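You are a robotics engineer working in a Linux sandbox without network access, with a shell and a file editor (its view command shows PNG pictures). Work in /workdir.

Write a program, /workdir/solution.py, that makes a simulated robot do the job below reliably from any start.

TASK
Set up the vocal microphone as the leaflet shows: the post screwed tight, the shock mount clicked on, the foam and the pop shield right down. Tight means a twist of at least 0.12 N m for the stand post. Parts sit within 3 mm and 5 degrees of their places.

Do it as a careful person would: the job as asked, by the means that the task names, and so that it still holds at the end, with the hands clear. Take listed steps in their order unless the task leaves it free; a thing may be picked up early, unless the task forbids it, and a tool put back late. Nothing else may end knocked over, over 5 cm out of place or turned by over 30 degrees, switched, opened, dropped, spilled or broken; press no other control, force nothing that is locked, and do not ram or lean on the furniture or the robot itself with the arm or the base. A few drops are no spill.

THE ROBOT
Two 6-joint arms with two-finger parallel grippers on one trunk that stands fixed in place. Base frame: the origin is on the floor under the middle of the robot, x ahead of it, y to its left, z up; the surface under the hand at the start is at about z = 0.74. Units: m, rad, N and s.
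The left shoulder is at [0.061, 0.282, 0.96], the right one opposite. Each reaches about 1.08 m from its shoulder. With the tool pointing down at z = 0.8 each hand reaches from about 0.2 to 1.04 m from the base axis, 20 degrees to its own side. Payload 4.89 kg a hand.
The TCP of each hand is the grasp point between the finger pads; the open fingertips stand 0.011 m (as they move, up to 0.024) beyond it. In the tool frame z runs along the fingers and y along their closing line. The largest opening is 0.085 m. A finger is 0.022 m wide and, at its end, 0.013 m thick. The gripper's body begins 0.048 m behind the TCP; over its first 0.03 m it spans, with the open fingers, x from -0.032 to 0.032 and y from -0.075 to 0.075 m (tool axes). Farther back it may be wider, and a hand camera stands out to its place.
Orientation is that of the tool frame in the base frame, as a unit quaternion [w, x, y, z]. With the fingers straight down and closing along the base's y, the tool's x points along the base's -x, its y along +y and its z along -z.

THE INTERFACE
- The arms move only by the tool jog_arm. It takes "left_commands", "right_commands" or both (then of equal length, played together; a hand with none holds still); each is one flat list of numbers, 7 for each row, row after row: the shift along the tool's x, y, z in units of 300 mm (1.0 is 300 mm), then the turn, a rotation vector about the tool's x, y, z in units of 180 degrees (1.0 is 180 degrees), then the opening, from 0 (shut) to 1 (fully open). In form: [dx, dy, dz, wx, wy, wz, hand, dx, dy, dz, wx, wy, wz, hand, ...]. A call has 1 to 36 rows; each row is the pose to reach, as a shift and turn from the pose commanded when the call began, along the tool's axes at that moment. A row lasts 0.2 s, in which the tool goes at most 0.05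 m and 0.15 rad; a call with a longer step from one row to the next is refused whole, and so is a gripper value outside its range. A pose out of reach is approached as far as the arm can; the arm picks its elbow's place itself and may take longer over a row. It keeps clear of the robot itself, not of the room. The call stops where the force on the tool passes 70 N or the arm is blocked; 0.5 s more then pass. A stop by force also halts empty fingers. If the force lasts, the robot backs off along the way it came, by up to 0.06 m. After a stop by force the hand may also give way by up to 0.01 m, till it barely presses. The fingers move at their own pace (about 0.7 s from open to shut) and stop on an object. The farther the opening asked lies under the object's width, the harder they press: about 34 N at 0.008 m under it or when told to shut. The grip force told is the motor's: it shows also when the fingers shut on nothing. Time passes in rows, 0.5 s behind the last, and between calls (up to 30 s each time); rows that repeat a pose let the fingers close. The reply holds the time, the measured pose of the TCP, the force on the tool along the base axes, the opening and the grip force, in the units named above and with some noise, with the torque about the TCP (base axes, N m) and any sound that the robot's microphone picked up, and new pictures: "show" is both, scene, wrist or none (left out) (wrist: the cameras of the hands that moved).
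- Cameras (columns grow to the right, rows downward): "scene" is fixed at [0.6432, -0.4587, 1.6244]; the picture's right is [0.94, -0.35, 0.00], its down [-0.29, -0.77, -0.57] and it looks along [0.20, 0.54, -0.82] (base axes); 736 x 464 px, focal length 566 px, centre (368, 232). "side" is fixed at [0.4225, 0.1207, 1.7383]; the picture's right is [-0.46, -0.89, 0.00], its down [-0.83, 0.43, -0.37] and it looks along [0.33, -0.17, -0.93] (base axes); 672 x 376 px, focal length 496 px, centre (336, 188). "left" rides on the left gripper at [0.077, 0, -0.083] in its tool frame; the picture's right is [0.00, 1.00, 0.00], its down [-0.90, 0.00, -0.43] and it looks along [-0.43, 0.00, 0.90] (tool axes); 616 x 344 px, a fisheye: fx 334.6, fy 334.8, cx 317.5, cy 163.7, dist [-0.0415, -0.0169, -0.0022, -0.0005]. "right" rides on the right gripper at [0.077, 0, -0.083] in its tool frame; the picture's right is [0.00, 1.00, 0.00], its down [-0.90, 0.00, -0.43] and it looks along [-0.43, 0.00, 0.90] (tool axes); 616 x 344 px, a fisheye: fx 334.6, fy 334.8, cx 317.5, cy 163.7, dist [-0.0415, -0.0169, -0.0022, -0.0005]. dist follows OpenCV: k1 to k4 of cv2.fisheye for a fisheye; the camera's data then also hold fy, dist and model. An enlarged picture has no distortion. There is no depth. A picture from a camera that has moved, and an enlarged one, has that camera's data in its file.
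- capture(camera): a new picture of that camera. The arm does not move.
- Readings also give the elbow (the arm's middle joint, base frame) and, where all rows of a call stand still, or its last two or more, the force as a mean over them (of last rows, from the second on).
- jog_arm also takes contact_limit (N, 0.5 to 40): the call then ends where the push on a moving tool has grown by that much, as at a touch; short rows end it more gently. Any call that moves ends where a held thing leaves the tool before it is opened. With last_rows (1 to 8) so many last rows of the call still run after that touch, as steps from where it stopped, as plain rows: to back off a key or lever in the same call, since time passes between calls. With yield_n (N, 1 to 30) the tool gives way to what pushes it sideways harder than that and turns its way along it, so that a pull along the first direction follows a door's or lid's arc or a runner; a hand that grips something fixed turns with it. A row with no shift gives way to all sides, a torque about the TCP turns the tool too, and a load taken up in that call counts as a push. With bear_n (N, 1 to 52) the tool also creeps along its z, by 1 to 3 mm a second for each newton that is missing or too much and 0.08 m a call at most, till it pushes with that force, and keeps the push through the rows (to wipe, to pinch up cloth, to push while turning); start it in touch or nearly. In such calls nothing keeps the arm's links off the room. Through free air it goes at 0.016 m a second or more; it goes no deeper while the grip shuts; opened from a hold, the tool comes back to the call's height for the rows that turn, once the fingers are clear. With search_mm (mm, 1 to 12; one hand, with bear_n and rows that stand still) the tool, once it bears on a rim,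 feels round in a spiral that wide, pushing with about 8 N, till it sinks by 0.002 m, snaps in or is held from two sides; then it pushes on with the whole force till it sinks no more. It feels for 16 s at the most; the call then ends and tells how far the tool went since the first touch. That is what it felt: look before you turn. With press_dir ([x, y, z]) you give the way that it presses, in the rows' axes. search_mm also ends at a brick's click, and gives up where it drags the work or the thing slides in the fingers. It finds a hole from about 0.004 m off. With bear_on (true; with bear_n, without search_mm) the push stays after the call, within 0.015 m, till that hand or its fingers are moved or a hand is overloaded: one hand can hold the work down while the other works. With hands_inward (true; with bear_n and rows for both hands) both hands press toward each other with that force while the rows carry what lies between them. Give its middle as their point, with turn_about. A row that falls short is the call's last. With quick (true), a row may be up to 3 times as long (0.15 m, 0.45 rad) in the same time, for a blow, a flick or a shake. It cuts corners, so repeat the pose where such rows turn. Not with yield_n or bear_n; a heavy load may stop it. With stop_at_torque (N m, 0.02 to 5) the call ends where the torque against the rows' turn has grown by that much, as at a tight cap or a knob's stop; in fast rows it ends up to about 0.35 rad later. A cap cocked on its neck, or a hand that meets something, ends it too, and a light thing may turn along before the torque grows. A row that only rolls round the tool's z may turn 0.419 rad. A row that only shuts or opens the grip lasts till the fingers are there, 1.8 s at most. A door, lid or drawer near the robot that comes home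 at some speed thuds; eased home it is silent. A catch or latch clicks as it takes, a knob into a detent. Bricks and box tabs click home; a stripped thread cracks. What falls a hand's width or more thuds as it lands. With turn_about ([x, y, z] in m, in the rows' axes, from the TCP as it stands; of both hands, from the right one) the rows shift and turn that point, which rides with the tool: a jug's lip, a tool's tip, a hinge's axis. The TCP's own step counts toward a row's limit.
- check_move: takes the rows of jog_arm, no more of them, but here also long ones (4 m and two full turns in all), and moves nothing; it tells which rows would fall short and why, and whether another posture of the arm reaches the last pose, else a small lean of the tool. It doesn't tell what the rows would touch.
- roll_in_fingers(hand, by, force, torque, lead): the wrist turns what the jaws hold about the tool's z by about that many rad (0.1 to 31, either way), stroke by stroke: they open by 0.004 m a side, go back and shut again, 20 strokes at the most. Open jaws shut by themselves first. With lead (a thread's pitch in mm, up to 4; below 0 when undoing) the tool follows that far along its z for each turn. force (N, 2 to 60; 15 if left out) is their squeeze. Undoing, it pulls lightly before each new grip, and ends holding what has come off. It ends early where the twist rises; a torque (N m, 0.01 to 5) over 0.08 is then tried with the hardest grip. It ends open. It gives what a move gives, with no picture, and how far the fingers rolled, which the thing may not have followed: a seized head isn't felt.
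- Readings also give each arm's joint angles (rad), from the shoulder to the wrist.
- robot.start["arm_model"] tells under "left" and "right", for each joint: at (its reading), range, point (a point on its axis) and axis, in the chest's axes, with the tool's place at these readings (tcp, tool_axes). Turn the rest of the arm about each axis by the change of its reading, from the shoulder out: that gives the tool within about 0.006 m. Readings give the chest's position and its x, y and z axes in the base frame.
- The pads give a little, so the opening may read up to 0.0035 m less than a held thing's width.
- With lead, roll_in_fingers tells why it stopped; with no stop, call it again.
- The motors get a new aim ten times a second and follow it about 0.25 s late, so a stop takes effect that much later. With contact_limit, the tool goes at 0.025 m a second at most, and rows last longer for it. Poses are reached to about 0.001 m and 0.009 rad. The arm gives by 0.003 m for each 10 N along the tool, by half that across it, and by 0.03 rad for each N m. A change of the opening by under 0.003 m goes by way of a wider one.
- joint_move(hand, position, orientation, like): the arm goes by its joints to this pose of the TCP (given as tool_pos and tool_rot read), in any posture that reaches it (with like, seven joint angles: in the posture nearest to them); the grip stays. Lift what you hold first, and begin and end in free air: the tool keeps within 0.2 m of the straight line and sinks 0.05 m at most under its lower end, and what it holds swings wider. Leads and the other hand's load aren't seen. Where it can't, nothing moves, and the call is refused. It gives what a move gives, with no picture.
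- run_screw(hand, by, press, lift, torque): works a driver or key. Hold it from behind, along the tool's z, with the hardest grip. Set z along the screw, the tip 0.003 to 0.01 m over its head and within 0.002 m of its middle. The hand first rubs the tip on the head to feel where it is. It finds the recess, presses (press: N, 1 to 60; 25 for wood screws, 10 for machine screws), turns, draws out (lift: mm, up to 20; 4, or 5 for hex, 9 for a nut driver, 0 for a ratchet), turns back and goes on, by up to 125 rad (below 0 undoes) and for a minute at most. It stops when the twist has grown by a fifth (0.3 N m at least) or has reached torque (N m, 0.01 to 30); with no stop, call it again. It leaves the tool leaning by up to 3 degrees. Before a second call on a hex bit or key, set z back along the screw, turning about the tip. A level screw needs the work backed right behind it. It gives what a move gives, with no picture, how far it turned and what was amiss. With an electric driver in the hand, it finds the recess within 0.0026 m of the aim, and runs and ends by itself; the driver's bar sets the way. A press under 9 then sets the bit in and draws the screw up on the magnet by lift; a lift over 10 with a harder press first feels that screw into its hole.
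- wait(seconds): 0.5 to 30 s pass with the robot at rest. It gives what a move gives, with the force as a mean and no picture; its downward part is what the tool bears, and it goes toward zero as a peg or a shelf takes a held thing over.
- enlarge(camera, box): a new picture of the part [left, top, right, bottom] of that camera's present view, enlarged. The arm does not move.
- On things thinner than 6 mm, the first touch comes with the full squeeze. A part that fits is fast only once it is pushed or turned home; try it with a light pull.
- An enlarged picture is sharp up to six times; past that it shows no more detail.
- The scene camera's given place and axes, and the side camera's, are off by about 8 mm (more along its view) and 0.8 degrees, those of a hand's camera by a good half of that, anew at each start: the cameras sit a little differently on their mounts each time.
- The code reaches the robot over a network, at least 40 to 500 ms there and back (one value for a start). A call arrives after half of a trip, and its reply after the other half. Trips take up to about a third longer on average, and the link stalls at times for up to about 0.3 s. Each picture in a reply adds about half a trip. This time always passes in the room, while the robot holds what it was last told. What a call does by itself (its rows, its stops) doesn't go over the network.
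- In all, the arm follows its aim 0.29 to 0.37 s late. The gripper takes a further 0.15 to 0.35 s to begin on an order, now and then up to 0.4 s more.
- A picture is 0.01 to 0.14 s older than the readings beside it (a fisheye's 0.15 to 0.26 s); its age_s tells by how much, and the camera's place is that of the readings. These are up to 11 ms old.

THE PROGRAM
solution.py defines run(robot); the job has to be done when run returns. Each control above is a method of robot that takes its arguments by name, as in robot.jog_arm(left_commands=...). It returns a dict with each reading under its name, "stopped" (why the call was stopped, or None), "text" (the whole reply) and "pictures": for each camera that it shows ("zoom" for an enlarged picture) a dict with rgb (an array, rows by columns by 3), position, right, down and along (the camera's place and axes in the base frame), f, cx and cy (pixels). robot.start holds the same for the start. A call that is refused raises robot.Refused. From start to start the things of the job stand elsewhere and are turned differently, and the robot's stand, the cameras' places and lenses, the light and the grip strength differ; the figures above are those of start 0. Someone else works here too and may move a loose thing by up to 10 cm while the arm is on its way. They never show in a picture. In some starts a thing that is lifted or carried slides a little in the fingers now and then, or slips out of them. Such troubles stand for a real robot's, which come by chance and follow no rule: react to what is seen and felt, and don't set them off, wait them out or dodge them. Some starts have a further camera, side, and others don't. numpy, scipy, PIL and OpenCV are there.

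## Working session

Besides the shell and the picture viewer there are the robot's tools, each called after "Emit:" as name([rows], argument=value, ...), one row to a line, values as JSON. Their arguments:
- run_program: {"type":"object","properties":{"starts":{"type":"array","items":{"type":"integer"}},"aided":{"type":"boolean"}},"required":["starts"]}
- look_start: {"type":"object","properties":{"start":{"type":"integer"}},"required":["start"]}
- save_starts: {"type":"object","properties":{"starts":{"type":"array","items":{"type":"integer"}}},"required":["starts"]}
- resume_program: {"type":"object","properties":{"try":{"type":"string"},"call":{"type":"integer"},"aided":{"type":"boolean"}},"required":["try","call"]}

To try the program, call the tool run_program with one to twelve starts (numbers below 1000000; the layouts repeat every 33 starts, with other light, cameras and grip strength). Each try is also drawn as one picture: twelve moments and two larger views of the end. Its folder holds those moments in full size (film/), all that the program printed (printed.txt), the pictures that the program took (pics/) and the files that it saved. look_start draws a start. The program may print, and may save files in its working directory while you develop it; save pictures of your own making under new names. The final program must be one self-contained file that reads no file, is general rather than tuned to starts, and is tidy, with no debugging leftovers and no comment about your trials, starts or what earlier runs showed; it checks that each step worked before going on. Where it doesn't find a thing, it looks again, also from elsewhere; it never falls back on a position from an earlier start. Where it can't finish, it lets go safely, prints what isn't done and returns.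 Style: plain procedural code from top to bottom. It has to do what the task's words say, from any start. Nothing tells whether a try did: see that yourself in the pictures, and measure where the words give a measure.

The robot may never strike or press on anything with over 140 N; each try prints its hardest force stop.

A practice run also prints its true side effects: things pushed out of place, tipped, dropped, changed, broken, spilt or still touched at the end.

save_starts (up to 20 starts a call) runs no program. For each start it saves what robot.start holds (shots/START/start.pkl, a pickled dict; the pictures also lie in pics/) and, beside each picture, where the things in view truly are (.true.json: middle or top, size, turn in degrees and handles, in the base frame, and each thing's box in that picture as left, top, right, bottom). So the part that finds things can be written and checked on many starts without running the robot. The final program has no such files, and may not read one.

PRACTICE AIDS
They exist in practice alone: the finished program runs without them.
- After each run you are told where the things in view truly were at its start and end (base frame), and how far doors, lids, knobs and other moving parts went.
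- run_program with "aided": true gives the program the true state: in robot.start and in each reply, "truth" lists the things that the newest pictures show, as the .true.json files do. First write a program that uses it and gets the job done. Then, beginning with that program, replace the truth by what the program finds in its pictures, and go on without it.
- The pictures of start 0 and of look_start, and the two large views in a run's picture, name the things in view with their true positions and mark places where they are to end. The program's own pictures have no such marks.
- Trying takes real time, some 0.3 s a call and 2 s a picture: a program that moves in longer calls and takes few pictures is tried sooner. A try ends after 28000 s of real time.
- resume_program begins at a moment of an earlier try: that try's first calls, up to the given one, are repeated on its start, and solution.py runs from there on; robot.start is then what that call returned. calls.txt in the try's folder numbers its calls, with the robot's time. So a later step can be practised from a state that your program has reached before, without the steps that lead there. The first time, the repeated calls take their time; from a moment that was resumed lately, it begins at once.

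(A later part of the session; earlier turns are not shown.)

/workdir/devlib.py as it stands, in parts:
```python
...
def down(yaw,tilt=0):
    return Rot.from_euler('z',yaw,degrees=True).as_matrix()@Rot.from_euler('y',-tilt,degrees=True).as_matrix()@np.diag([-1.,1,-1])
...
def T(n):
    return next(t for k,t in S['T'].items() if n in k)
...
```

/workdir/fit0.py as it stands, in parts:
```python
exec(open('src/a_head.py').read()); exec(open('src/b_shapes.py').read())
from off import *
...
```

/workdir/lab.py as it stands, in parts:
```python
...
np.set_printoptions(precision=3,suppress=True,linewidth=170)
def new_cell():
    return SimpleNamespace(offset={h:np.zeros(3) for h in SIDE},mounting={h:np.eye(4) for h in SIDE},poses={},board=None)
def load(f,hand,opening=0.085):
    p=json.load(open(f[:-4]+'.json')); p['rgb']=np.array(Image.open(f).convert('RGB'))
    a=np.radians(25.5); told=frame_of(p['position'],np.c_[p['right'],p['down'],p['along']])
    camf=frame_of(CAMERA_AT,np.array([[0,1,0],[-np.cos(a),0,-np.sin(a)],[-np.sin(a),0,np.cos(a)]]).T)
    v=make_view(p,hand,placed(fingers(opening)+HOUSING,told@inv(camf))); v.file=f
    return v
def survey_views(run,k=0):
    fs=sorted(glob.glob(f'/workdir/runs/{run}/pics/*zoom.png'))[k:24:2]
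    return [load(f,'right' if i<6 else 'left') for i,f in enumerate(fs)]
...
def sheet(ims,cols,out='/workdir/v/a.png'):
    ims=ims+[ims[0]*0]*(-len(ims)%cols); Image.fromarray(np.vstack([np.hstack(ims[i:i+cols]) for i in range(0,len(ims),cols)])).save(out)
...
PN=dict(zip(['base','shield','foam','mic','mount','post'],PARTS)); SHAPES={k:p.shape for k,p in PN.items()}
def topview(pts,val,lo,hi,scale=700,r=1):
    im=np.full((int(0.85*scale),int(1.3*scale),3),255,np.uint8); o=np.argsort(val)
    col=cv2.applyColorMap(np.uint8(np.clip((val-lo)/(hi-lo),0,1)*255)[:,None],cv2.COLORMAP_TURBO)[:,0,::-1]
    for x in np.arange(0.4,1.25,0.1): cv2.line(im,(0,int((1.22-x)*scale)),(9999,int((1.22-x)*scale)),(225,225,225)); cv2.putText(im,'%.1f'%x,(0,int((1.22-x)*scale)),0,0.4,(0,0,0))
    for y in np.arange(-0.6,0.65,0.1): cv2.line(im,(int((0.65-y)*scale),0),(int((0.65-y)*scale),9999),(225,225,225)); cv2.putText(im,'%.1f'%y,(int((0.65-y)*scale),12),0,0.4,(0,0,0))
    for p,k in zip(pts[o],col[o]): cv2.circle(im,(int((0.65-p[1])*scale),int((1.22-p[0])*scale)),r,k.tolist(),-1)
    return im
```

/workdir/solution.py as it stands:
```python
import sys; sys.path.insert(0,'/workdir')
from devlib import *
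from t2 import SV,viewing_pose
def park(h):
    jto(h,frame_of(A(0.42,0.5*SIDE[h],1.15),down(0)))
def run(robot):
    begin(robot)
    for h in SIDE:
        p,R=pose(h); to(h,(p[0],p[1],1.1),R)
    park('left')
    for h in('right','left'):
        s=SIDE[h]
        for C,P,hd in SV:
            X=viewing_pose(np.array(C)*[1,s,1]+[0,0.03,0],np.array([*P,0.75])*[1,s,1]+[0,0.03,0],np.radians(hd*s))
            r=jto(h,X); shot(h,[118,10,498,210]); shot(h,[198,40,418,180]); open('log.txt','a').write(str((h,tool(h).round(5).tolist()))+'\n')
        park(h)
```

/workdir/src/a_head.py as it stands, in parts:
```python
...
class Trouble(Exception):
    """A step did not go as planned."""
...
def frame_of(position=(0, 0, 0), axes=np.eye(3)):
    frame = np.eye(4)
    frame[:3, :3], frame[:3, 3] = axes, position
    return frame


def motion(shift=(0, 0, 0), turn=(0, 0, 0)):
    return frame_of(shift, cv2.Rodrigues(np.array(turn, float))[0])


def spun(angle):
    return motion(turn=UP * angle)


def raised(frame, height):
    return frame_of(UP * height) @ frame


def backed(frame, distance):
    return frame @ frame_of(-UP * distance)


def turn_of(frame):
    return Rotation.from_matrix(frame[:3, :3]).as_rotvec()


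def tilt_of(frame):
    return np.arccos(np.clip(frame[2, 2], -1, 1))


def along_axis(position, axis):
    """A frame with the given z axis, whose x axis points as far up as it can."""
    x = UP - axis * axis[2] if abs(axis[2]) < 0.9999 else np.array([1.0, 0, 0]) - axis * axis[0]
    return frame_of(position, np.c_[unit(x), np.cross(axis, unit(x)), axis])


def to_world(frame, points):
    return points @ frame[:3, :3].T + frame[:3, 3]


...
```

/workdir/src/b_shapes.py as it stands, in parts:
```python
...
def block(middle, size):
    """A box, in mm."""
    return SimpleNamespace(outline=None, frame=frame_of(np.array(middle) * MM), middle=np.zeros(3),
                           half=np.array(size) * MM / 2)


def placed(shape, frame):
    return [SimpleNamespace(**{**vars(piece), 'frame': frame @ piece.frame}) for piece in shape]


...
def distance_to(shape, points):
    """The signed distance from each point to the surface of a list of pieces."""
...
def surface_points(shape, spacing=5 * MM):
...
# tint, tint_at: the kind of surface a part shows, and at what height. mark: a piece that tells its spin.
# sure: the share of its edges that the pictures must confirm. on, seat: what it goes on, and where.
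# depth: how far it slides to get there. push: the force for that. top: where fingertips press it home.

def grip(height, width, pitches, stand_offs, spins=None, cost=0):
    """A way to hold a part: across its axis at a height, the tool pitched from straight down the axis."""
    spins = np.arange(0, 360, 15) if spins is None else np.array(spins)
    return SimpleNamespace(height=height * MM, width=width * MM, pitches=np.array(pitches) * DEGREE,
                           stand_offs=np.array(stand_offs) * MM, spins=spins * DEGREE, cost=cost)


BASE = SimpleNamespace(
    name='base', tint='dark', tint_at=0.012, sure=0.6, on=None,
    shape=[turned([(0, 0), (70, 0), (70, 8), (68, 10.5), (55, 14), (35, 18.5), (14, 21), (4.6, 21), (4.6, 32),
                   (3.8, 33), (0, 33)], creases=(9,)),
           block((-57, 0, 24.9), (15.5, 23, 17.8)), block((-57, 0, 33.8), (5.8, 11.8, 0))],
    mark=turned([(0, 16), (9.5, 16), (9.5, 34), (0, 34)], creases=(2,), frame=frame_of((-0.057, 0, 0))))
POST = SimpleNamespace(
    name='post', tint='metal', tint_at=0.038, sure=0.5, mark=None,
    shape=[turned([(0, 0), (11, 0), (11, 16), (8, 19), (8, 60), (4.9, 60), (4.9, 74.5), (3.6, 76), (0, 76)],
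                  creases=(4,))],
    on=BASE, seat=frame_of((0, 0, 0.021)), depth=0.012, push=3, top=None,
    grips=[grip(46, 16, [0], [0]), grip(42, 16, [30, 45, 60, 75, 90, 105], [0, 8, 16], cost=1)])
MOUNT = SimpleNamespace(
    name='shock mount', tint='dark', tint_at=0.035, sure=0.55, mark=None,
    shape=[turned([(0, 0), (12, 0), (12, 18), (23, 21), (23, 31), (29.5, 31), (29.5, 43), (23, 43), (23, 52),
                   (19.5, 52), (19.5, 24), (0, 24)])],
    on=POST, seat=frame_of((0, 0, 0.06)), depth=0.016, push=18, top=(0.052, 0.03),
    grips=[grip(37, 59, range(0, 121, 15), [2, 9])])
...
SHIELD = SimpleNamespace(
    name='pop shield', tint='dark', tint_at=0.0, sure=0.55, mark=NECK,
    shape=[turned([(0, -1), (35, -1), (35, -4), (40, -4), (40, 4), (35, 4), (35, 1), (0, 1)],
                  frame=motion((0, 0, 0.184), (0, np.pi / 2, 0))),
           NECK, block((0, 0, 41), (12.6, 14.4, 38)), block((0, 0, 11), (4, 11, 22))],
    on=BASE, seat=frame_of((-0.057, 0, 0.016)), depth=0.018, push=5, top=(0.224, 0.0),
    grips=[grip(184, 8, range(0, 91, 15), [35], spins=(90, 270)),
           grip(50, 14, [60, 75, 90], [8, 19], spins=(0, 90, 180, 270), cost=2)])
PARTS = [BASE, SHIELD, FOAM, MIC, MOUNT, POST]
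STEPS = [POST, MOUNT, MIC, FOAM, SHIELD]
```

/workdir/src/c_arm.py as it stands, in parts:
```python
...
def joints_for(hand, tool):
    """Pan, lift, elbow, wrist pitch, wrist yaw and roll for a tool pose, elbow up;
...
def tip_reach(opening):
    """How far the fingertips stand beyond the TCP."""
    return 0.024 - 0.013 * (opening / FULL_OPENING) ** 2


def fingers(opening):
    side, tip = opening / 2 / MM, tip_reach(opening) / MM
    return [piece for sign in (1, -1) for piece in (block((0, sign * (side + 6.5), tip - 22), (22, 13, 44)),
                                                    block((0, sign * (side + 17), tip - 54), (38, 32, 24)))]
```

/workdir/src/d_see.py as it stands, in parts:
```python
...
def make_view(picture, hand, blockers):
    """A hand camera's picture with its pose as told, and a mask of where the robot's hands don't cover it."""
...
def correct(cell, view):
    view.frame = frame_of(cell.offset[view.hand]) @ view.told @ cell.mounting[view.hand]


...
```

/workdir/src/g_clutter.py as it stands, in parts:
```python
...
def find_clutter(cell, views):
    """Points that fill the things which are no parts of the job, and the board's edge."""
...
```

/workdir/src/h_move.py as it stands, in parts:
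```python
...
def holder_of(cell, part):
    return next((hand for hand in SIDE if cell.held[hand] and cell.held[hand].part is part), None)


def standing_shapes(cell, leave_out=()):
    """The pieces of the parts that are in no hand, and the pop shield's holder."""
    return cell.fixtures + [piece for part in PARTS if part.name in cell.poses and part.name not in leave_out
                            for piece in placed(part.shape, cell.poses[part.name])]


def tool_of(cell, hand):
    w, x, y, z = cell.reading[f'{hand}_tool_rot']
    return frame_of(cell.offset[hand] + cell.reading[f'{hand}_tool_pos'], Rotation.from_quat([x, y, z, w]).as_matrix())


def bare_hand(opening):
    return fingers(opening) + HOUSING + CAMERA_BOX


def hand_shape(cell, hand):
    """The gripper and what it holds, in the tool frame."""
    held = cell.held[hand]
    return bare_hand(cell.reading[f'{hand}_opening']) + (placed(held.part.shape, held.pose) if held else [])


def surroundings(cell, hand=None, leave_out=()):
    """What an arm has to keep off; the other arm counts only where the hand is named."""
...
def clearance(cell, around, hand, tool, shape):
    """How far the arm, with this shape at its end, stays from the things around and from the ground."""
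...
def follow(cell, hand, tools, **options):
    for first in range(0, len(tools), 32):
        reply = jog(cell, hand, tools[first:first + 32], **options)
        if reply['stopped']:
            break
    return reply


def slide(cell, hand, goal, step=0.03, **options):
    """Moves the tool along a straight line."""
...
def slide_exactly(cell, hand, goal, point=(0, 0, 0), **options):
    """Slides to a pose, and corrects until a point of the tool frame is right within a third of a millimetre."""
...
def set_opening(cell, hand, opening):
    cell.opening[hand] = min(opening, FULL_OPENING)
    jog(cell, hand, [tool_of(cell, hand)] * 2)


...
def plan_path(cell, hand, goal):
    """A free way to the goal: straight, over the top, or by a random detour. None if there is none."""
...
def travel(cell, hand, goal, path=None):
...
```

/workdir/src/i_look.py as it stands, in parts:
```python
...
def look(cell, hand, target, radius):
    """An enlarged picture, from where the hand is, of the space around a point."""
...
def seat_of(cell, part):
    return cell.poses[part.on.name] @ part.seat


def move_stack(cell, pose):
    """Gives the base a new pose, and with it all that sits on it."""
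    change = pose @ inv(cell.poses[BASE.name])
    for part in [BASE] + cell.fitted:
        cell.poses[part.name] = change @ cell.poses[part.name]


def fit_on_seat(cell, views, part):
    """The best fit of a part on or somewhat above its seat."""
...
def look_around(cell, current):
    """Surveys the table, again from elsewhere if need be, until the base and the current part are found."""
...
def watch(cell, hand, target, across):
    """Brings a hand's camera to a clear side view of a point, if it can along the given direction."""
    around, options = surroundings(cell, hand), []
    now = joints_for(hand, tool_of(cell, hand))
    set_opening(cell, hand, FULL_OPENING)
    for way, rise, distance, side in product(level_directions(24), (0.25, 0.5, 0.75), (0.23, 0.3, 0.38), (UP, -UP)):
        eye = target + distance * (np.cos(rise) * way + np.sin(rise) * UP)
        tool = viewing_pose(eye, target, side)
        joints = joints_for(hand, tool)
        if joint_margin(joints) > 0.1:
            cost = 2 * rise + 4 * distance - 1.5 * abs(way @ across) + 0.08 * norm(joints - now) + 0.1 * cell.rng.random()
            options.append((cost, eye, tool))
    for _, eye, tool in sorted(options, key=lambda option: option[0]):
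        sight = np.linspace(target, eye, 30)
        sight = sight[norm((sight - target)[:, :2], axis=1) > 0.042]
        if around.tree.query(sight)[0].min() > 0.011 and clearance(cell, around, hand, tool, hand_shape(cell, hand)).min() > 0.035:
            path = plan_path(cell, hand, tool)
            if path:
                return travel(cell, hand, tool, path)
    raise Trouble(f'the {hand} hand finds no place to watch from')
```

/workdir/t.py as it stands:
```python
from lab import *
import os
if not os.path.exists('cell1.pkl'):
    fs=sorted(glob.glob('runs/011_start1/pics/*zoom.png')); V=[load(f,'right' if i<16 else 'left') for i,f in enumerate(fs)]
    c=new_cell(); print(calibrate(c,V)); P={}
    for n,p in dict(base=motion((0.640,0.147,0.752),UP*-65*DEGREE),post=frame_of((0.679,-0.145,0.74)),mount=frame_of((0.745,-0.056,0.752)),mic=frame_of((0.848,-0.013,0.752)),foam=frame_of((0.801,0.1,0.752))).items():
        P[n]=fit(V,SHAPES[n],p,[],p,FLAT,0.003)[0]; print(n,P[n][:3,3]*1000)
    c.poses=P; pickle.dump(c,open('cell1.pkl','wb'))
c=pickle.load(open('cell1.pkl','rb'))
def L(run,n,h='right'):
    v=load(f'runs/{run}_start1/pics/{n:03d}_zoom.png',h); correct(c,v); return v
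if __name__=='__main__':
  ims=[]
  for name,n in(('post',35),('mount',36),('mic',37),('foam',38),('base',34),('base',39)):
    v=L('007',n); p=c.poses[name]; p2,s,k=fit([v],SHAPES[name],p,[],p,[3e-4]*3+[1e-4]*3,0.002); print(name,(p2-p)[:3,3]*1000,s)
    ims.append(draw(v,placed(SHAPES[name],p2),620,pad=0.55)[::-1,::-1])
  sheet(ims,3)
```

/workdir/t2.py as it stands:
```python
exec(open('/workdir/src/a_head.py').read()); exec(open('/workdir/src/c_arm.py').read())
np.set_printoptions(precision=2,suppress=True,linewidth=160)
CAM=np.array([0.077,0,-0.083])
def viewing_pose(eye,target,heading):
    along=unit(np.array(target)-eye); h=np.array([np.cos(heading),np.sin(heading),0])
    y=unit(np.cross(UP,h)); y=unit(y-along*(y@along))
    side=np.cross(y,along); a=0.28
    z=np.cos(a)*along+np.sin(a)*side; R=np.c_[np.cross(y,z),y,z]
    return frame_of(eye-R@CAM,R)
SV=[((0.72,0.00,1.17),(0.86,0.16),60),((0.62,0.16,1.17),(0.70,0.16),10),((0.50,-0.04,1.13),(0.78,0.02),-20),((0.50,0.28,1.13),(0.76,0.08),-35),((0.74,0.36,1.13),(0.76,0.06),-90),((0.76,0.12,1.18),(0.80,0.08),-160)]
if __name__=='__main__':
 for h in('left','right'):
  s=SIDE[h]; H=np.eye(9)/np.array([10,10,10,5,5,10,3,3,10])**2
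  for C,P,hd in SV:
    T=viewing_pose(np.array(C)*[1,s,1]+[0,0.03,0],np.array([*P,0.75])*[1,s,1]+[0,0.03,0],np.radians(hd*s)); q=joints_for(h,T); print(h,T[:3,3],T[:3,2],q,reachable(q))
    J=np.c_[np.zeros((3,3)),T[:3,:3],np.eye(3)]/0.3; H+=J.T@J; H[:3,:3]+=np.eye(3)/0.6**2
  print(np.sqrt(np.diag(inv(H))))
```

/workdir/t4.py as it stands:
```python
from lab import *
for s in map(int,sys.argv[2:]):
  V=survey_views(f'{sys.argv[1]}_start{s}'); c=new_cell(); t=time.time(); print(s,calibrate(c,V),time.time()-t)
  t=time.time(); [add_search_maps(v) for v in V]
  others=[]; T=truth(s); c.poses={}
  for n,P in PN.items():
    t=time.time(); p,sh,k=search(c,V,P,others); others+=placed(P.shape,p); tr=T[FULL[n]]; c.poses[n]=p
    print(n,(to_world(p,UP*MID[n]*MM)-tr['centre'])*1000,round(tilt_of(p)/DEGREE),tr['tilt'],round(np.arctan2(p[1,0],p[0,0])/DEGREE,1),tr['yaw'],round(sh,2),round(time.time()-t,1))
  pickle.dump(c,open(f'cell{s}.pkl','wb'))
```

```bash
cd /workdir; python - <<'E'
s=open('src/b_shapes.py').read()
old=s[s.index('def grip('):s.index('BASE = ')]
s=s.replace(old,'''def grip(height, width, pitches, stand_offs, facing=0, cost=0):
    """A way to hold a part: across its axis at a height, the tool pitched from straight down that axis."""
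    return SimpleNamespace(height=height * MM, width=width * MM, pitches=np.array(pitches) * DEGREE,
                           stand_offs=np.array(stand_offs) * MM, facing=facing * DEGREE, cost=cost)


''')
s=s.replace('''    grips=[grip(184, 8, range(0, 91, 15), [35], spins=(90, 270)),
           grip(50, 14, [60, 75, 90], [8, 19], spins=(0, 90, 180, 270), cost=2)])''','''    grips=[grip(184, 8, range(0, 91, 15), [35], facing=90), grip(46, 14.4, [60, 75, 90], [8, 19], cost=3),
           grip(46, 12.6, [60, 75, 90], [8, 19], facing=90, cost=3)])''')
open('src/b_shapes.py','w').write(s)
E
cat > src/j_grasp.py <<'E'

# ---------------------------------------------------------------- picking a part up

PICK_ROOM, RELEASE_ROOM, APPROACH, HOVER = 0.02, 0.011, 0.07, 0.035


def spins_of(part):
    """Turns about its axis that leave a part as it is."""
    return [spun(angle * DEGREE) for angle in range(0, 360, 180 if part is SHIELD else 15)]


def cheapest(cell, around, hand, choices, shape):
    """Of several series of tool poses, the least cramped one's cost and number."""
    ranked = []
    for number, tools in enumerate(choices):
        joints = [joints_for(hand, tool) for tool in tools]
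        margin = min(map(joint_margin, joints))
        if margin > 0.03:
            ranked.append((2 * np.exp(-margin / 0.15) + 0.1 * abs(joints[0][5]) + 0.3 * abs(joints[0][4] - np.pi / 2), number))
    best = (np.inf, None)
    for cost, number in sorted(ranked):
        if cost > best[0]:
            break
        gaps = np.min([clearance(cell, around, hand, tool, shape) for tool in choices[number]], axis=0)
        if gaps.min() > 2 * MM:
            best = min(best, (cost + np.exp(-gaps / [0.012, 0.004]) @ [6, 2], number))
    return best


def best_placing(cell, around, hand, part, grasp, width):
    """The cost and the spin at which a part, held by this grasp, is best put on its seat."""
    seat, spins = seat_of(cell, part), spins_of(part)
    choices = [(tool, raised(tool, part.depth + HOVER), backed(tool, APPROACH))
               for tool in (seat @ spin @ grasp for spin in spins)]
    cost, number = cheapest(cell, around, hand, choices, bare_hand(width + RELEASE_ROOM))
    return cost, None if number is None else spins[number]


def around_seat(cell, part):
    return surroundings(cell, leave_out=[part.name] + [part.on.name] * (part.on is not BASE))


def grasps_for(part):
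    """Tool poses in a part's frame that touch neither it nor what it goes on, with their costs and widths."""
    solid, grasps = part.shape + placed(part.on.shape, inv(part.seat)), []
    for way in part.grips:
        points = surface_points(bare_hand(way.width + 2 * MM), 4 * MM)
        for pitch, stand_off in product(np.unique(np.r_[way.pitches, -way.pitches]), way.stand_offs):
            grasp = backed(spun(way.facing) @ motion(UP * way.height, (0, np.pi + pitch, 0)), stand_off)
            if distance_to(solid, to_world(grasp, points)).min() > 0:
                grasps.append((way.cost + abs(pitch) + 60 * (stand_off - way.stand_offs[0]), grasp, way.width))
    return grasps


def choose_grasp(cell, part):
    """The hand, the spin, the grasp and its width that suit both the picking and the placing best."""
    pose, spins, best = cell.poses[part.name], spins_of(part), (np.inf, None)
    here, there = surroundings(cell, leave_out=[part.name]), around_seat(cell, part)
    options = [(cost + cell.doubt * cell.rng.random(), hand, grasp, width)
               for cost, grasp, width in grasps_for(part) for hand in SIDE]
    for cost, hand, grasp, width in sorted(options, key=lambda option: option[0]):
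        if cost > best[0]:
            break
        choices = [(tool, backed(tool, APPROACH / 2), backed(tool, APPROACH), raised(tool, 0.06))
                   for tool in (pose @ spin @ grasp for spin in spins)]
        picking, number = cheapest(cell, here, hand, choices, bare_hand(width + PICK_ROOM) + fingers(width))
        if cost + picking < best[0]:
            total = cost + picking + best_placing(cell, there, hand, part, grasp, width)[0]
            best = min(best, (total, (hand, spins[number], grasp, width)), key=lambda entry: entry[0])
    if best[1] is None:
        raise Trouble(f'no hand can get at the {part.name}')
    print('DEBUG grasp', part.name, best[1][0], 'cost', round(best[0], 2), 'pitch', round(180 - tilt_of(best[1][2]) / DEGREE))
    return best[1]


def check_loose(cell, hand, part):
    """Looks at a loose part from close by and refines its pose."""
    pose = cell.poses[part.name]
    middle = to_world(pose @ part.shape[0].frame, part.shape[0].middle)
    lean = 1e-5 if tilt_of(pose) < 1e-3 else 0.02
    pose, share, count = fit([look(cell, hand, middle, 0.09)], part.shape, pose, standing_shapes(cell, [part.name]),
                             frame_of(middle), [4 * MM, 4 * MM, lean / 20, lean, lean, 4 * lean], 5 * MM)
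    print('DEBUG close', part.name, ((pose - cell.poses[part.name])[:3, 3] / MM).round(1), round(share, 2), count)
    if share < 0.4:
        raise Trouble(f'the {part.name} is no longer where it was')
    cell.poses[part.name] = pose


def pick_up(cell, part):
    if part is not SHIELD:
        pose = cell.poses[part.name]
        cell.poses[part.name] = along_axis(pose[:3, 3], pose[:3, 2])
    hand, spin, grasp, width = choose_grasp(cell, part)
    park(cell, OTHER[hand])
    set_opening(cell, hand, width + PICK_ROOM)
    travel(cell, hand, backed(cell.poses[part.name] @ spin @ grasp, APPROACH))
    check_loose(cell, hand, part)
    goal = cell.poses[part.name] @ spin @ grasp
    slide_exactly(cell, hand, goal, step=6 * MM, contact_limit=4)
    set_opening(cell, hand, 0)
    if not -5 * MM < cell.reading[f'{hand}_opening'] - width < 2.5 * MM:
        raise Trouble(f'the fingers did not close well on the {part.name}')
    cell.held[hand] = SimpleNamespace(part=part, pose=inv(grasp), width=width, origin=goal)
    del cell.poses[part.name]
    slide(cell, hand, raised(goal, 0.06), step=0.015)
    return hand


def let_go(cell, hand):
    """Opens the fingers a little and draws the hand back."""
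    held, tool = cell.held[hand], tool_of(cell, hand)
    if held:
        cell.poses[held.part.name], cell.held[hand] = tool @ held.pose, None
    set_opening(cell, hand, cell.reading[f'{hand}_opening'] + RELEASE_ROOM)
    slide(cell, hand, backed(tool, APPROACH), step=0.015)


def put_back(cell, hand):
    """Sets what the hand holds down where it was taken from."""
    origin = cell.held[hand].origin
    travel(cell, hand, raised(origin, 0.06))
    slide(cell, hand, raised(origin, -2 * MM), step=3 * MM, contact_limit=3)
    let_go(cell, hand)
E
cat > src/k_mate.py <<'E'

# ---------------------------------------------------------------- putting a part on

def mouth_of(cell, part):
    return to_world(seat_of(cell, part), UP * part.depth)


def on_seat(cell, part):
    """A part's pose in the frame of its seat."""
    hand = holder_of(cell, part)
    pose = tool_of(cell, hand) @ cell.held[hand].pose if hand else cell.poses[part.name]
    return inv(seat_of(cell, part)) @ pose


def has_entered(cell, part):
    pose = on_seat(cell, part)
    return norm(pose[:2, 3]) < 4 * MM and -4 * MM < pose[2, 3] < part.depth - 3 * MM and tilt_of(pose) < 10 * DEGREE


def check_stack(cell, views, part, others):
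    """Refines the pose of the stand, and that of the piece which takes the part."""
    names, base = [each.name for each in [BASE] + cell.fitted], cell.poses[BASE.name]
    stack = [piece for each in [BASE] + cell.fitted for piece in placed(each.shape, inv(base) @ cell.poses[each.name])]
    pose, share, count = fit(views, stack, base, others + standing_shapes(cell, names), base, FLAT, 3 * MM)
    print('DEBUG  stack', ((pose - base)[:3, 3] / MM).round(1), round(turn_of(inv(base) @ pose)[2] / DEGREE, 1), round(share, 2), count, end=' ')
    if share < 0.45:
        raise Trouble('the stand is no longer where it was')
    move_stack(cell, pose)
    if part.on is not BASE:
        pose, others = cell.poses[part.on.name], others + standing_shapes(cell, [part.on.name])
        cell.poses[part.on.name] = fit(views, part.on.shape, pose, others, pose, [0.3 * MM] * 3 + [0.008] * 3, 1.5 * MM)[0]


def measure_held(cell, hand, part):
    """Looks with both cameras at the held part and its place, and refines the poses of both."""
    held, tool = cell.held[hand], tool_of(cell, hand)
    views = [look(cell, side, mouth_of(cell, part) + UP * 0.02, 0.095) for side in SIDE]
    check_stack(cell, views, part, placed(part.shape, tool @ held.pose))
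    spread, best = [3 * MM, 0.7 * MM, 4 * MM, 0.012, 0.06, 0.015], (None, 0.0, 0)
    for slip, swing in sorted(product((0, 8, -8, 16, 26), (0, 0.12, -0.12, 0.3, -0.3)), key=lambda s: abs(s[0]) + 60 * abs(s[1])):
        start = raised(tool @ motion(turn=(0, swing, 0)) @ held.pose, -slip * MM)
        found = fit(views, part.shape, start, standing_shapes(cell), tool, spread, 5 * MM)
        best = max(best, found, key=lambda entry: entry[1])
        if best[1] > part.sure + 0.05:
            break
    if best[1] < 0.4:
        raise Trouble(f'the {part.name} is not seen well in the fingers')
    print('held', ((best[0] - tool @ held.pose)[:3, 3] / MM).round(1), round(best[1], 2), best[2], end=' ')
    held.pose = inv(tool) @ best[0]
    print('off', (on_seat(cell, part)[:3, 3] / MM).round(1), round(tilt_of(on_seat(cell, part)) / DEGREE, 1))


def tool_over_seat(cell, hand, part, height):
    """The tool pose that holds the part in line with its seat, at a height over it."""
    pose = on_seat(cell, part)
    spin = np.arctan2(pose[1, 0] - pose[0, 1], pose[0, 0] + pose[1, 1])
    spin = np.round(spin / np.pi) * np.pi if part is SHIELD else spin
    return seat_of(cell, part) @ motion(UP * height, UP * spin) @ inv(cell.held[hand].pose)


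def line_up(cell, hand, part):
    """Brings the held part just over its place, until the pictures show it in line."""
    for _ in range(5):
        measure_held(cell, hand, part)
        pose = on_seat(cell, part)
        if norm(pose[:2, 3]) < 0.45 * MM and tilt_of(pose) < DEGREE and pose[2, 3] < part.depth + 8 * MM:
            return
        goal = tool_over_seat(cell, hand, part, part.depth + 5 * MM)
        slide_exactly(cell, hand, goal, cell.held[hand].pose[:3, 3], step=5 * MM, contact_limit=4)


def insert(cell, hand, part):
    """Carries the held part to its place and slides it on; tells whether a click was heard."""
    held = cell.held[hand]
    spin = best_placing(cell, around_seat(cell, part), hand, part, inv(held.pose), held.width)[1]
    park(cell, OTHER[hand])
    if spin is None:
        put_back(cell, hand)
        raise Trouble(f'the {part.name} cannot be put on as it is held')
    travel(cell, hand, seat_of(cell, part) @ frame_of(UP * (part.depth + HOVER)) @ spin @ inv(held.pose))
    watch(cell, OTHER[hand], mouth_of(cell, part) + UP * 0.01, tool_of(cell, hand)[:3, 1])
    for attempt in range(4):
        line_up(cell, hand, part)
        goal = tool_over_seat(cell, hand, part, -2 * MM - part.push * 0.3 * MM)
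        heard = slide(cell, hand, goal, step=2 * MM, contact_limit=part.push)['text']
        print('DEBUG pushed', (on_seat(cell, part)[:3, 3] / MM).round(1), cell.reading[f'{hand}_wrist_force'], heard.count('snap'), cell.reading['stopped'] and cell.reading['stopped'][:20])
        if attempt and not has_entered(cell, part):
            tool = tool_of(cell, hand)
            heard += jog(cell, hand, [tool] * 2, bear_n=max(part.push, 8), search_mm=3,
                         press_dir=(-UP @ tool[:3, :3]).tolist())['text']
        if part is MOUNT and 'snap' not in heard:
            measure_held(cell, hand, part)
        if has_entered(cell, part):
            return 'snap' in heard
        slide(cell, hand, raised(tool_of(cell, hand), 8 * MM))
    raise Trouble(f'the {part.name} does not go on')


def inspect(cell, hand, part):
    """Looks from the side at a part that has been let go; returns how far it stands over its seat."""
    target = mouth_of(cell, part) + UP * 0.01
    watch(cell, OTHER[hand], target, tool_of(cell, hand)[:3, 1])
    views = [look(cell, side, target, 0.1) for side in SIDE]
    check_stack(cell, views, part, [])
    pose, share, _ = fit_on_seat(cell, views, part)
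    if share < 0.4:
        raise Trouble(f'the {part.name} is not seen on its place')
    cell.poses[part.name] = pose
    print('inspect', part.name, (on_seat(cell, part)[:3, 3] / MM).round(1), round(tilt_of(on_seat(cell, part)) / DEGREE, 1), round(share, 2))
    return on_seat(cell, part)[2, 3]


def come_from_above(cell, part, height, opening):
    """Sends the hand with the most room over a part on its place, pointing down.
    Returns the hand and its pose with the TCP at a height on the part's axis."""
    around, pose = around_seat(cell, part), seat_of(cell, part) @ frame_of(UP * on_seat(cell, part)[2, 3])
    tools = [pose @ spin @ motion(UP * height, (0, np.pi, 0)) for spin in spins_of(BASE)]
    choices = [(tool, backed(tool, APPROACH)) for tool in tools]
    cost, number, hand = min(((*cheapest(cell, around, hand, choices, bare_hand(opening)), hand) for hand in SIDE),
                             key=lambda entry: entry[0])
    if number is None:
        raise Trouble(f'no hand can get over the {part.name}')
    park(cell, OTHER[hand])
    set_opening(cell, hand, opening)
    travel(cell, hand, choices[number][1])
    check_stack(cell, [look(cell, hand, pose[:3, 3], 0.1)], part, [])
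    shift = seat_of(cell, part) @ frame_of(UP * on_seat(cell, part)[2, 3]) @ inv(pose)
    return hand, shift @ tools[number]


def press_home(cell, part):
    """Presses on a part's top with the fingertips; tells the hand and whether a click was heard."""
    top, opening = part.top
    hand, touching = come_from_above(cell, part, top + tip_reach(opening), opening)
    force = part.push + 10
    slide_exactly(cell, hand, backed(touching, 6 * MM), step=6 * MM, contact_limit=4)
    travel_down = on_seat(cell, part)[2, 3] + 3 * MM + force * 0.3 * MM
    heard = slide(cell, hand, backed(touching, -travel_down), step=1.5 * MM, contact_limit=force)['text']
    slide(cell, hand, backed(touching, APPROACH))
    return hand, 'snap' in heard


# ---------------------------------------------------------------- screwing the post down

COLLAR_GRIP, COLLAR_WIDTH, THREAD_LEAD = 0.032, 0.022, 1.4 * MM / (2 * np.pi)
LEAST_TWIST, GOOD_TWIST = 0.145, 0.175


def free_rolls(cell, hand, tool, opening):
    """The runs of angles by which the tool can be rolled about its z without meeting anything."""
    around, angles = surroundings(cell, hand, [POST.name, BASE.name]), np.arange(-2.8, 2.81, 0.1) - joints_for(hand, tool)[5]
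    free = [clearance(cell, around, hand, tool @ spun(angle), bare_hand(opening))[0] > 0.01 for angle in angles]
    return [(angles[run][0], angles[run][-1]) for run in ndimage.find_objects(ndimage.label(free)[0])]


def stroke(cell, hand, start, angle, sink):
    """Turns the post clockwise, sinking with its thread; tells whether the twist has risen."""
    tools = [start @ motion(UP * min(turn * THREAD_LEAD, sink), UP * turn)
             for turn in np.linspace(0, angle, int(angle / 0.135) + 2)[1:]]
    return bool(follow(cell, hand, tools, stop_at_torque=0.1)['stopped'])


def start_thread(cell, hand):
    """Gives the post its first turn before it is let go, where it is held from above."""
    tool = tool_of(cell, hand)
    if tilt_of(tool) > np.pi - 3 * DEGREE:
        for low, high in free_rolls(cell, hand, tool, COLLAR_WIDTH + RELEASE_ROOM):
            if low <= 0.1 < high:
                stroke(cell, hand, backed(tool, -0.6 * MM), min(high, 4.2), 2 * MM)


def roll_by(cell, hand, angle):
    start = tool_of(cell, hand)
    return follow(cell, hand, [start @ spun(turn) for turn in np.linspace(0, angle, int(abs(angle) / 0.38) + 2)[1:]])


def creep_tight(cell, hand):
    """Turns on in small steps until the twist is good or has stopped growing; returns the highest twist."""
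    twists = []
    for _ in range(24):
        twists.append(roll_by(cell, hand, 0.02)[f'{hand}_ft_torque'][2])
        if len(twists) >= 6 and not 0.05 < np.mean(twists[-6:]) < GOOD_TWIST:
            break
    print('DEBUG twists', twists)
    return np.convolve(twists, np.ones(6) / 6, 'valid').max()


def screw_down(cell):
    """Turns the post by its collar, stroke by stroke, until it is tight; returns the hand."""
    opening, gap = COLLAR_WIDTH + RELEASE_ROOM, max(on_seat(cell, POST)[2, 3], 0)
    hand, tool = come_from_above(cell, POST, COLLAR_GRIP, opening)
    slide_exactly(cell, hand, tool, step=6 * MM, contact_limit=4)
    low, high = max(free_rolls(cell, hand, tool, opening), key=lambda run: (run[0] <= 0.1 and run[1] >= -0.1, run[1] - run[0]), default=(0, 0))
    sweep = min(high - low - 0.5, 4.2)
    if sweep < 0.3:
        raise Trouble('there is no room to turn the post')
    tool, turned_by, twist = tool @ spun(high - 0.5 - sweep), 0, 0
    print('DEBUG screw', hand, round(low, 1), round(high, 1), round(gap / MM, 1))
    while twist < LEAST_TWIST and turned_by < 48:
        start = backed(tool, -min(turned_by * THREAD_LEAD, gap))
        roll_by(cell, hand, joints_for(hand, start)[5] - joints_for(hand, tool_of(cell, hand))[5])
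        slide_exactly(cell, hand, start)
        set_opening(cell, hand, 0)
        if abs(cell.reading[f'{hand}_opening'] - COLLAR_WIDTH) > 4 * MM:
            raise Trouble('the fingers did not close well on the collar')
        if stroke(cell, hand, start, sweep, max(gap - turned_by * THREAD_LEAD, 0)):
            twist = creep_tight(cell, hand)
        turned_by += max(joints_for(hand, tool_of(cell, hand))[5] - joints_for(hand, start)[5], 0.3)
        print('DEBUG  stroke', round(turned_by, 1), cell.reading[f'{hand}_wrist_force'], cell.reading[f'{hand}_opening'], round(twist, 3))
        set_opening(cell, hand, opening)
    slide(cell, hand, backed(tool_of(cell, hand), APPROACH), step=0.015)
    if twist < LEAST_TWIST:
        raise Trouble('the post does not get tight')
    return hand
E
cat > src/m_run.py <<'E'

# ---------------------------------------------------------------- the job

def new_cell(robot):
    """All that the program knows of the robot and the table."""
    cell = SimpleNamespace(
        robot=robot, reading=dict(robot.start), rng=np.random.default_rng(0), calibrated=False, doubt=0.0,
        offset={hand: np.zeros(3) for hand in SIDE}, mounting={hand: np.eye(4) for hand in SIDE}, lens={},
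        opening={hand: FULL_OPENING for hand in SIDE}, held={hand: None for hand in SIDE},
        board=frame_of(np.r_[(WORK_LOW + WORK_HIGH) / 2, BOARD_TOP]), clutter=np.zeros((0, 3)), fixtures=[],
        poses={}, missing=set(), fitted=[])
    for hand in SIDE:
        view = make_view(robot.start['pictures'][hand], hand, [])
        cell.lens[hand] = SimpleNamespace(frame=inv(tool_of(cell, hand)) @ view.told, focal=view.focal,
                                          centre=view.centre, size=np.array(view.rgb.shape[1::-1]))
    return cell


def draw_back(cell):
    """Takes both hands out of the work, letting go of anything that they do not carry."""
    for hand in SIDE:
        tool = tool_of(cell, hand)
        if cell.held[hand] and tool[2, 3] < 1.1:
            slide(cell, hand, raised(tool, 0.04), step=0.01)
        elif not cell.held[hand] and cell.opening[hand] < FULL_OPENING and tool[2, 3] < 1.05:
            let_go(cell, hand)
    for hand in sorted(SIDE, key=lambda side: cell.opening[side] < FULL_OPENING):
        park(cell, hand)


def fit_part(cell, part):
    """One go at a step, from wherever it stands; ends with the part checked on its seat."""
    hand, clicked = holder_of(cell, part), False
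    if hand or not has_entered(cell, part):
        hand = hand or pick_up(cell, part)
        clicked = insert(cell, hand, part)
        if part is POST:
            start_thread(cell, hand)
        let_go(cell, hand)
        inspect(cell, hand, part)
    if part is POST:
        inspect(cell, screw_down(cell), part)
    elif on_seat(cell, part)[2, 3] > 1.5 * MM or (part is MOUNT and not clicked):
        hand, clicked = press_home(cell, part)
        inspect(cell, hand, part)
    pose = on_seat(cell, part)
    if pose[2, 3] > 2 * MM or tilt_of(pose) > 5 * DEGREE:
        raise Trouble(f'the {part.name} is not right down')


def complete_step(cell, part):
    """Tries a step several times, looking around anew after each trouble."""
    for attempt in range(7):
        try:
            if attempt:
                draw_back(cell)
            if attempt or not cell.calibrated or part.name in cell.missing:
                look_around(cell, part)
            cell.doubt = 0.7 * max(attempt - 1, 0)
            fit_part(cell, part)
            cell.fitted.append(part)
            print(f'The {part.name} is on.')
            return True
        except (Trouble, cell.robot.Refused) as trouble:
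            print(f'Trouble: {trouble}')
    return False


def run(robot):
    cell = new_cell(robot)
    for hand in SIDE:
        tool = tool_of(cell, hand)
        slide(cell, hand, raised(tool, max(1.1 - tool[2, 3], 0)))
    for part in STEPS:
        if not complete_step(cell, part):
            print('Not done:', ', '.join(later.name for later in STEPS[STEPS.index(part):]))
            break
    try:
        for hand in SIDE:
            if cell.held[hand]:
                put_back(cell, hand)
        draw_back(cell)
    except (Trouble, robot.Refused) as trouble:
        print(f'Trouble while clearing the hands: {trouble}')
E
cat > build.py <<'E'
import glob,sys,re
src=''.join(open(f).read().rstrip()+'\n\n' for f in sorted(glob.glob('/workdir/src/[a-y]_*.py'))).rstrip()+'\n'
if 'final' in sys.argv:
    src=''.join(l for l in src.splitlines(True) if 'DEBUG' not in l and not l.rstrip().endswith('# dbg'))
else:
    src+=open('/workdir/src/z_dev.py').read()
open('/workdir/solution.py','w').write(src)
compile(src,'solution.py','exec'); print(src.count('\n'),'lines')
E
cat > src/z_dev.py <<'E'

import time as _time, builtins as _b, traceback as _tb, pickle as _pk
_run = run
_new_cell = new_cell
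_S = {}
def new_cell(robot):
    _S['cell'] = _new_cell(robot); return _S['cell']
def print(*a, **k):
    s = ' '.join(map(str, a))
    with open('log.txt', 'a') as f:
        if s.startswith(('DEBUG', 'T', 'Not')): f.write('[%4.0f %4.0f] ' % (_time.time() - _S['t0'], _S['cell'].reading.get('time_s', 0)))
        f.write(s.replace('DEBUG ', '') + k.get('end', '\n'))
    if s.startswith(('Trouble', 'Not done')): _b.print(s[:140])
    if s.startswith(('T', 'Not')):
        c = _S['cell']; _S['n'] = _S.get('n', 0) + 1
        _pk.dump({k: v for k, v in vars(c).items() if k != 'robot'} | dict(reading={k: v for k, v in c.reading.items() if k != 'pictures'}), open('cell%d.pkl' % _S['n'], 'wb'))
def run(robot):
    _S['t0'] = _time.time(); _S['n'] = 0
    try:
        _run(robot)
    except Exception:
        _b.print(_tb.format_exc()[-1200:])
    _b.print('real', round(_time.time() - _S['t0']), 's')
E
sed -i "s/^    print('held', \(.*\)$/    print('held', \1  # dbg/; s/^    print('off', \(.*\)$/    print('off', \1  # dbg/; s/^    print('inspect', \(.*\)$/    print('inspect', \1  # dbg/" src/k_mate.py
python - <<'E'
s=open('/workdir/lab.py').read()
s=s.replace("def new_cell():\n    return SimpleNamespace(","def bare_cell():\n    return SimpleNamespace(")
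open('/workdir/lab.py','w').write(s)
E
sed -i 's/new_cell()/bare_cell()/' t.py t4.py
python build.py
cat > t3.py <<'E'
from lab import *
for s in(33,35):
  st=pickle.load(open(f'shots/{s}/start.pkl','rb'))
  c=new_cell(SimpleNamespace(start=st)); c0=pickle.load(open(f'cell{s}.pkl','rb'))
  c.offset,c.mounting,c.board=c0.offset,c0.mounting,c0.board; c.poses={PN[k].name:v for k,v in c0.poses.items()}
  V=survey_views(f'020_start{s}'); [correct(c,v) for v in V]
  c.fixtures=placed([block((0,0,10.5),(26,32,21))],c.poses[SHIELD.name]); t=time.time(); c.clutter=find_clutter(c,V); print(len(c.clutter),time.time()-t)
  for P in STEPS:
    if P is not SHIELD: c.poses[P.name]=along_axis(c.poses[P.name][:3,3],c.poses[P.name][:3,2])
    t=time.time(); h,spin,g,w=choose_grasp(c,P); T=c.poses[P.name]@spin@g; print('   ',T[:3,3],T[:3,2],joints_for(h,T),round(time.time()-t,1),len(grasps_for(P)))
    t=time.time(); p=plan_path(c,h,backed(T,0.07)); print('   path',p and len(p),round(time.time()-t,1))
    c.poses[P.name]=seat_of(c,P); c.fitted.append(P)
  if s==33: ims=[]
  ims.append(topview(c.clutter,c.clutter[:,2],0.74,1.0,600,3))
sheet(ims,2)
E
python t3.py
```

```text
1458 lines
2490 4.274655103683472
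DEBUG grasp post left cost 4.13 pitch 0
    [ 0.604 -0.14   0.786] [-0. -0. -1.] [-0.628  0.894  1.208  2.102  1.571  0.942] 17.9 28
   path 13 0.1
DEBUG grasp shock mount right cost 0.65 pitch 0
    [ 0.778 -0.17   0.779] [ 0. -0. -1.] [ 0.159  0.86   1.296  2.156  1.571 -1.412] 3.5 34
   path 13 0.1
DEBUG grasp microphone right cost 2.89 pitch 45
    [ 0.892 -0.219  0.772] [-0.096  0.66  -0.745] [-0.108  1.156  0.829  1.765  0.869  1.238] 6.8 41
   path 13 0.1
DEBUG grasp foam left cost 1.8 pitch 30
    [0.869 0.307 0.769] [-0.147 -0.868 -0.475] [ 0.272  1.234  0.744  1.309  2.492 -0.79 ] 2.2 34
   path 21 0.3
DEBUG grasp pop shield left cost 3.73 pitch 0
    [0.8   0.204 0.971] [ 0.    -0.015 -1.   ] [-0.106  0.698  1.061  1.761  1.586 -0.112] 1.1 33
   path 8 0.1
2534 3.415234327316284
DEBUG grasp post left cost 2.33 pitch 0
    [0.619 0.046 0.798] [ 0.  0. -1.] [-0.39   0.663  1.616  2.279  1.571  0.395] 6.9 28
   path 12 0.1
DEBUG grasp shock mount right cost 2.13 pitch 0
    [ 0.729 -0.094  0.786] [ 0. -0. -1.] [0.273 0.818 1.357 2.175 1.571 0.011] 16.1 34
   path 6 0.1
DEBUG grasp microphone right cost 0.82 pitch 30
    [0.877 0.062 0.847] [ 0.433  0.25  -0.866] [ 0.373  1.065  0.923  2.507  1.496 -0.13 ] 1.8 41
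   path 10 0.1
DEBUG grasp foam right cost 1.15 pitch 0
    [ 0.842 -0.102  0.785] [ 0.011  0.212 -0.977] [ 0.168  1.011  1.006  2.064  1.362 -1.347] 6.4 34
   path 13 0.1
DEBUG grasp pop shield left cost 3.78 pitch 0
    [0.787 0.262 0.971] [-0.002 -0.014 -1.   ] [-0.029  0.628  1.176  1.803  1.585 -0.026] 1.2 33
   path 6 0.1
```

View /workdir/v/a.png

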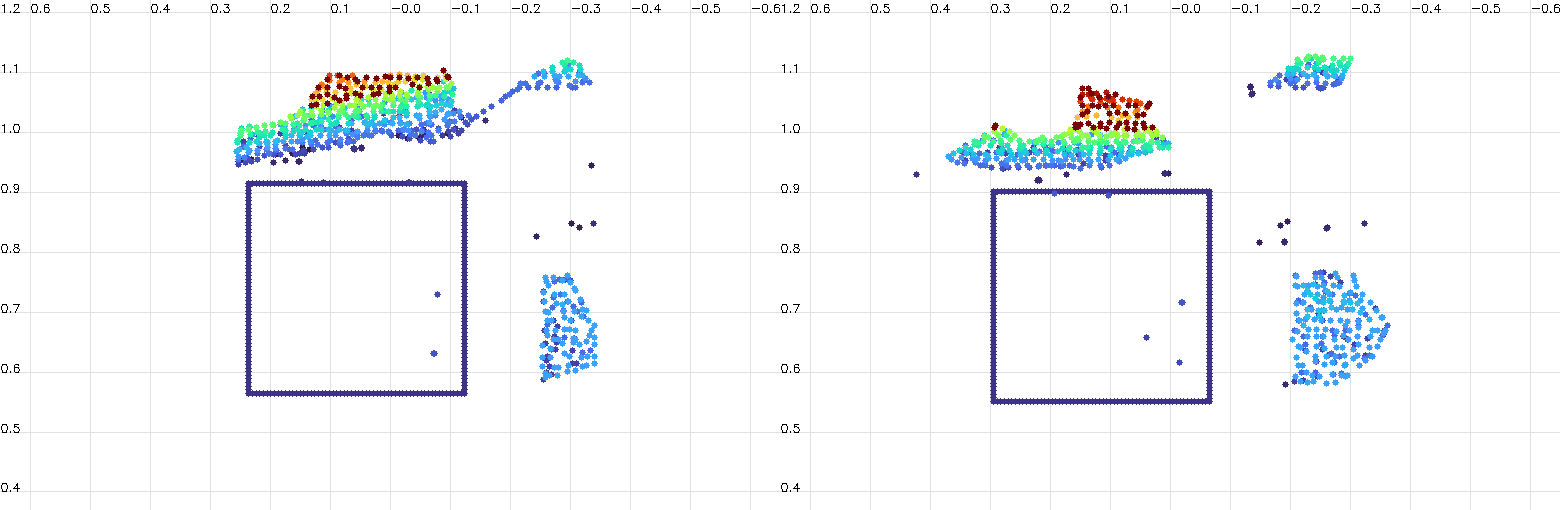

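```bash
cd /workdir; python - <<'E'
s=open('src/i_look.py').read()
s=s.replace("""clearance(cell, around, hand, tool, hand_shape(cell, hand)).min() > 0.035:""","""(clearance(cell, around, hand, tool, hand_shape(cell, hand)) > [0.035, 0.07]).all():""")
open('src/i_look.py','w').write(s)
E
python build.py
```

```text
1458 lines
```

Emit:
run_program(starts=[34])

```text
start 34: the program ran to its end; ended at 2 s after 2 calls; force stops 0; side effects: none; picture: runs/021_start34/film.png
truly, at the start (base frame, m): round stand base middle [0.64, 0.147, 0.769], turned -65.0 degrees; vocal microphone middle [0.848, -0.013, 0.814], turned -92.0 degrees; foam windscreen middle [0.801, 0.1, 0.786], turned 135.0 degrees; pop shield middle [0.8, 0.201, 0.864], turned -90.0 degrees; stand post middle [0.679, -0.145, 0.778], turned -165.0 degrees; shock mount middle [0.745, -0.056, 0.778], turned -152.0 degrees; synthesiser tuning knob middle [0.725, -0.287, 0.803], turned to -0.0 degrees (shut -135.0, open 135.0); synthesiser speed knob middle [0.725, -0.359, 0.803], turned to -0.0 degrees (shut -135.0, open 135.0); synthesiser brightness knob middle [0.725, -0.431, 0.803], turned to -0.0 degrees (shut -135.0, open 135.0); desk synthesiser middle [0.673, -0.395, 0.769], turned -90.0 degrees; synthesiser loudness knob middle [0.725, -0.503, 0.803], turned to -0.0 degrees (shut -135.0, open 135.0); purple patch plug middle [0.826, -0.273, 0.746], turned -90.0 degrees; blue patch plug middle [0.826, -0.237, 0.746], turned -90.0 degrees; purple patch plug middle [0.826, -0.307, 0.746], turned -90.0 degrees; blue patch plug middle [0.826, -0.203, 0.746], turned -90.0 degrees; yellow patch plug middle [0.826, -0.343, 0.746], turned -90.0 degrees
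truly, at the end (base frame, m): round stand base middle [0.64, 0.147, 0.769], turned -65.0 degrees; vocal microphone middle [0.848, -0.013, 0.814], turned -92.0 degrees; foam windscreen middle [0.801, 0.1, 0.786], turned 135.0 degrees; pop shield middle [0.8, 0.201, 0.864], turned -90.0 degrees; stand post middle [0.679, -0.145, 0.778], turned -165.0 degrees; shock mount middle [0.745, -0.056, 0.778], turned -152.0 degrees; synthesiser tuning knob middle [0.725, -0.287, 0.803], turned to -0.0 degrees (shut -135.0, open 135.0); synthesiser speed knob middle [0.725, -0.359, 0.803], turned to -0.0 degrees (shut -135.0, open 135.0); synthesiser brightness knob middle [0.725, -0.431, 0.803], turned to -0.0 degrees (shut -135.0, open 135.0); desk synthesiser middle [0.673, -0.395, 0.769], turned -90.0 degrees; synthesiser loudness knob middle [0.725, -0.503, 0.803], turned to -0.0 degrees (shut -135.0, open 135.0); purple patch plug middle [0.826, -0.273, 0.746], turned -90.0 degrees; blue patch plug middle [0.826, -0.237, 0.746], turned -90.0 degrees; purple patch plug middle [0.826, -0.307, 0.746], turned -90.0 degrees; blue patch plug middle [0.826, -0.203, 0.746], turned -90.0 degrees; yellow patch plug middle [0.826, -0.343, 0.746], turned -90.0 degrees
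truly, parts that move: synthesiser tuning knob turns from -135 (shut) to 135 (open) degrees: -0 at the start, -0 to -0 on the way, -0 at the end; synthesiser speed knob turns from -135 (shut) to 135 (open) degrees: -0 at the start, -0 to -0 on the way, -0 at the end; synthesiser brightness knob turns from -135 (shut) to 135 (open) degrees: -0 at the start, -0 to -0 on the way, -0 at the end; synthesiser loudness knob turns from -135 (shut) to 135 (open) degrees: -0 at the start, -0 to -0 on the way, -0 at the end
~~~~~~~~~~~~^^^^^^^^^^^^
  File "solution.py", line 1409, in complete_step
    look_around(cell, part)
    ~~~~~~~~~~~^^^^^^^^^^^^
  File "solution.py", line 977, in look_around
    views = views[-12:] + survey(cell, shift)
                          ~~~~~~^^^^^^^^^^^^^
  File "solution.py", line 909, in survey
    park(cell, OTHER[hand])
    ~~~~^^^^^^^^^^^^^^^^^^^
  File "solution.py", line 869, in park
    travel(cell, hand, goal)
    ~~~~~~^^^^^^^^^^^^^^^^^^
  File "solution.py", line 858, in travel
    path = path or plan_path(cell, hand, goal)
                   ~~~~~~~~~^^^^^^^^^^^^^^^^^^
  File "solution.py", line 835, in plan_path
    around, shape, start = surroundings(cell, hand), hand_shape(cell, hand), tool_of(cell, hand)
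                           ~~~~~~~~~~~~^^^^^^^^^^^^
  File "solution.py", line 746, in surroundings
    points, balls = [cell.clutter, surface_points(standing_shapes(cell, leave_out))], np.zeros((1, 3))
                                   ~~~~~~~~~~~~~~^^^^^^^^^^^^^^^^^^^^^^^^^^^^^^^^^^
  File "solution.py", line 150, in surface_points
    return np.concatenate(points)
           ~~~~~~~~~~~~~~^^^^^^^^
ValueError: need at least one array to concatenate

real 3 s
```

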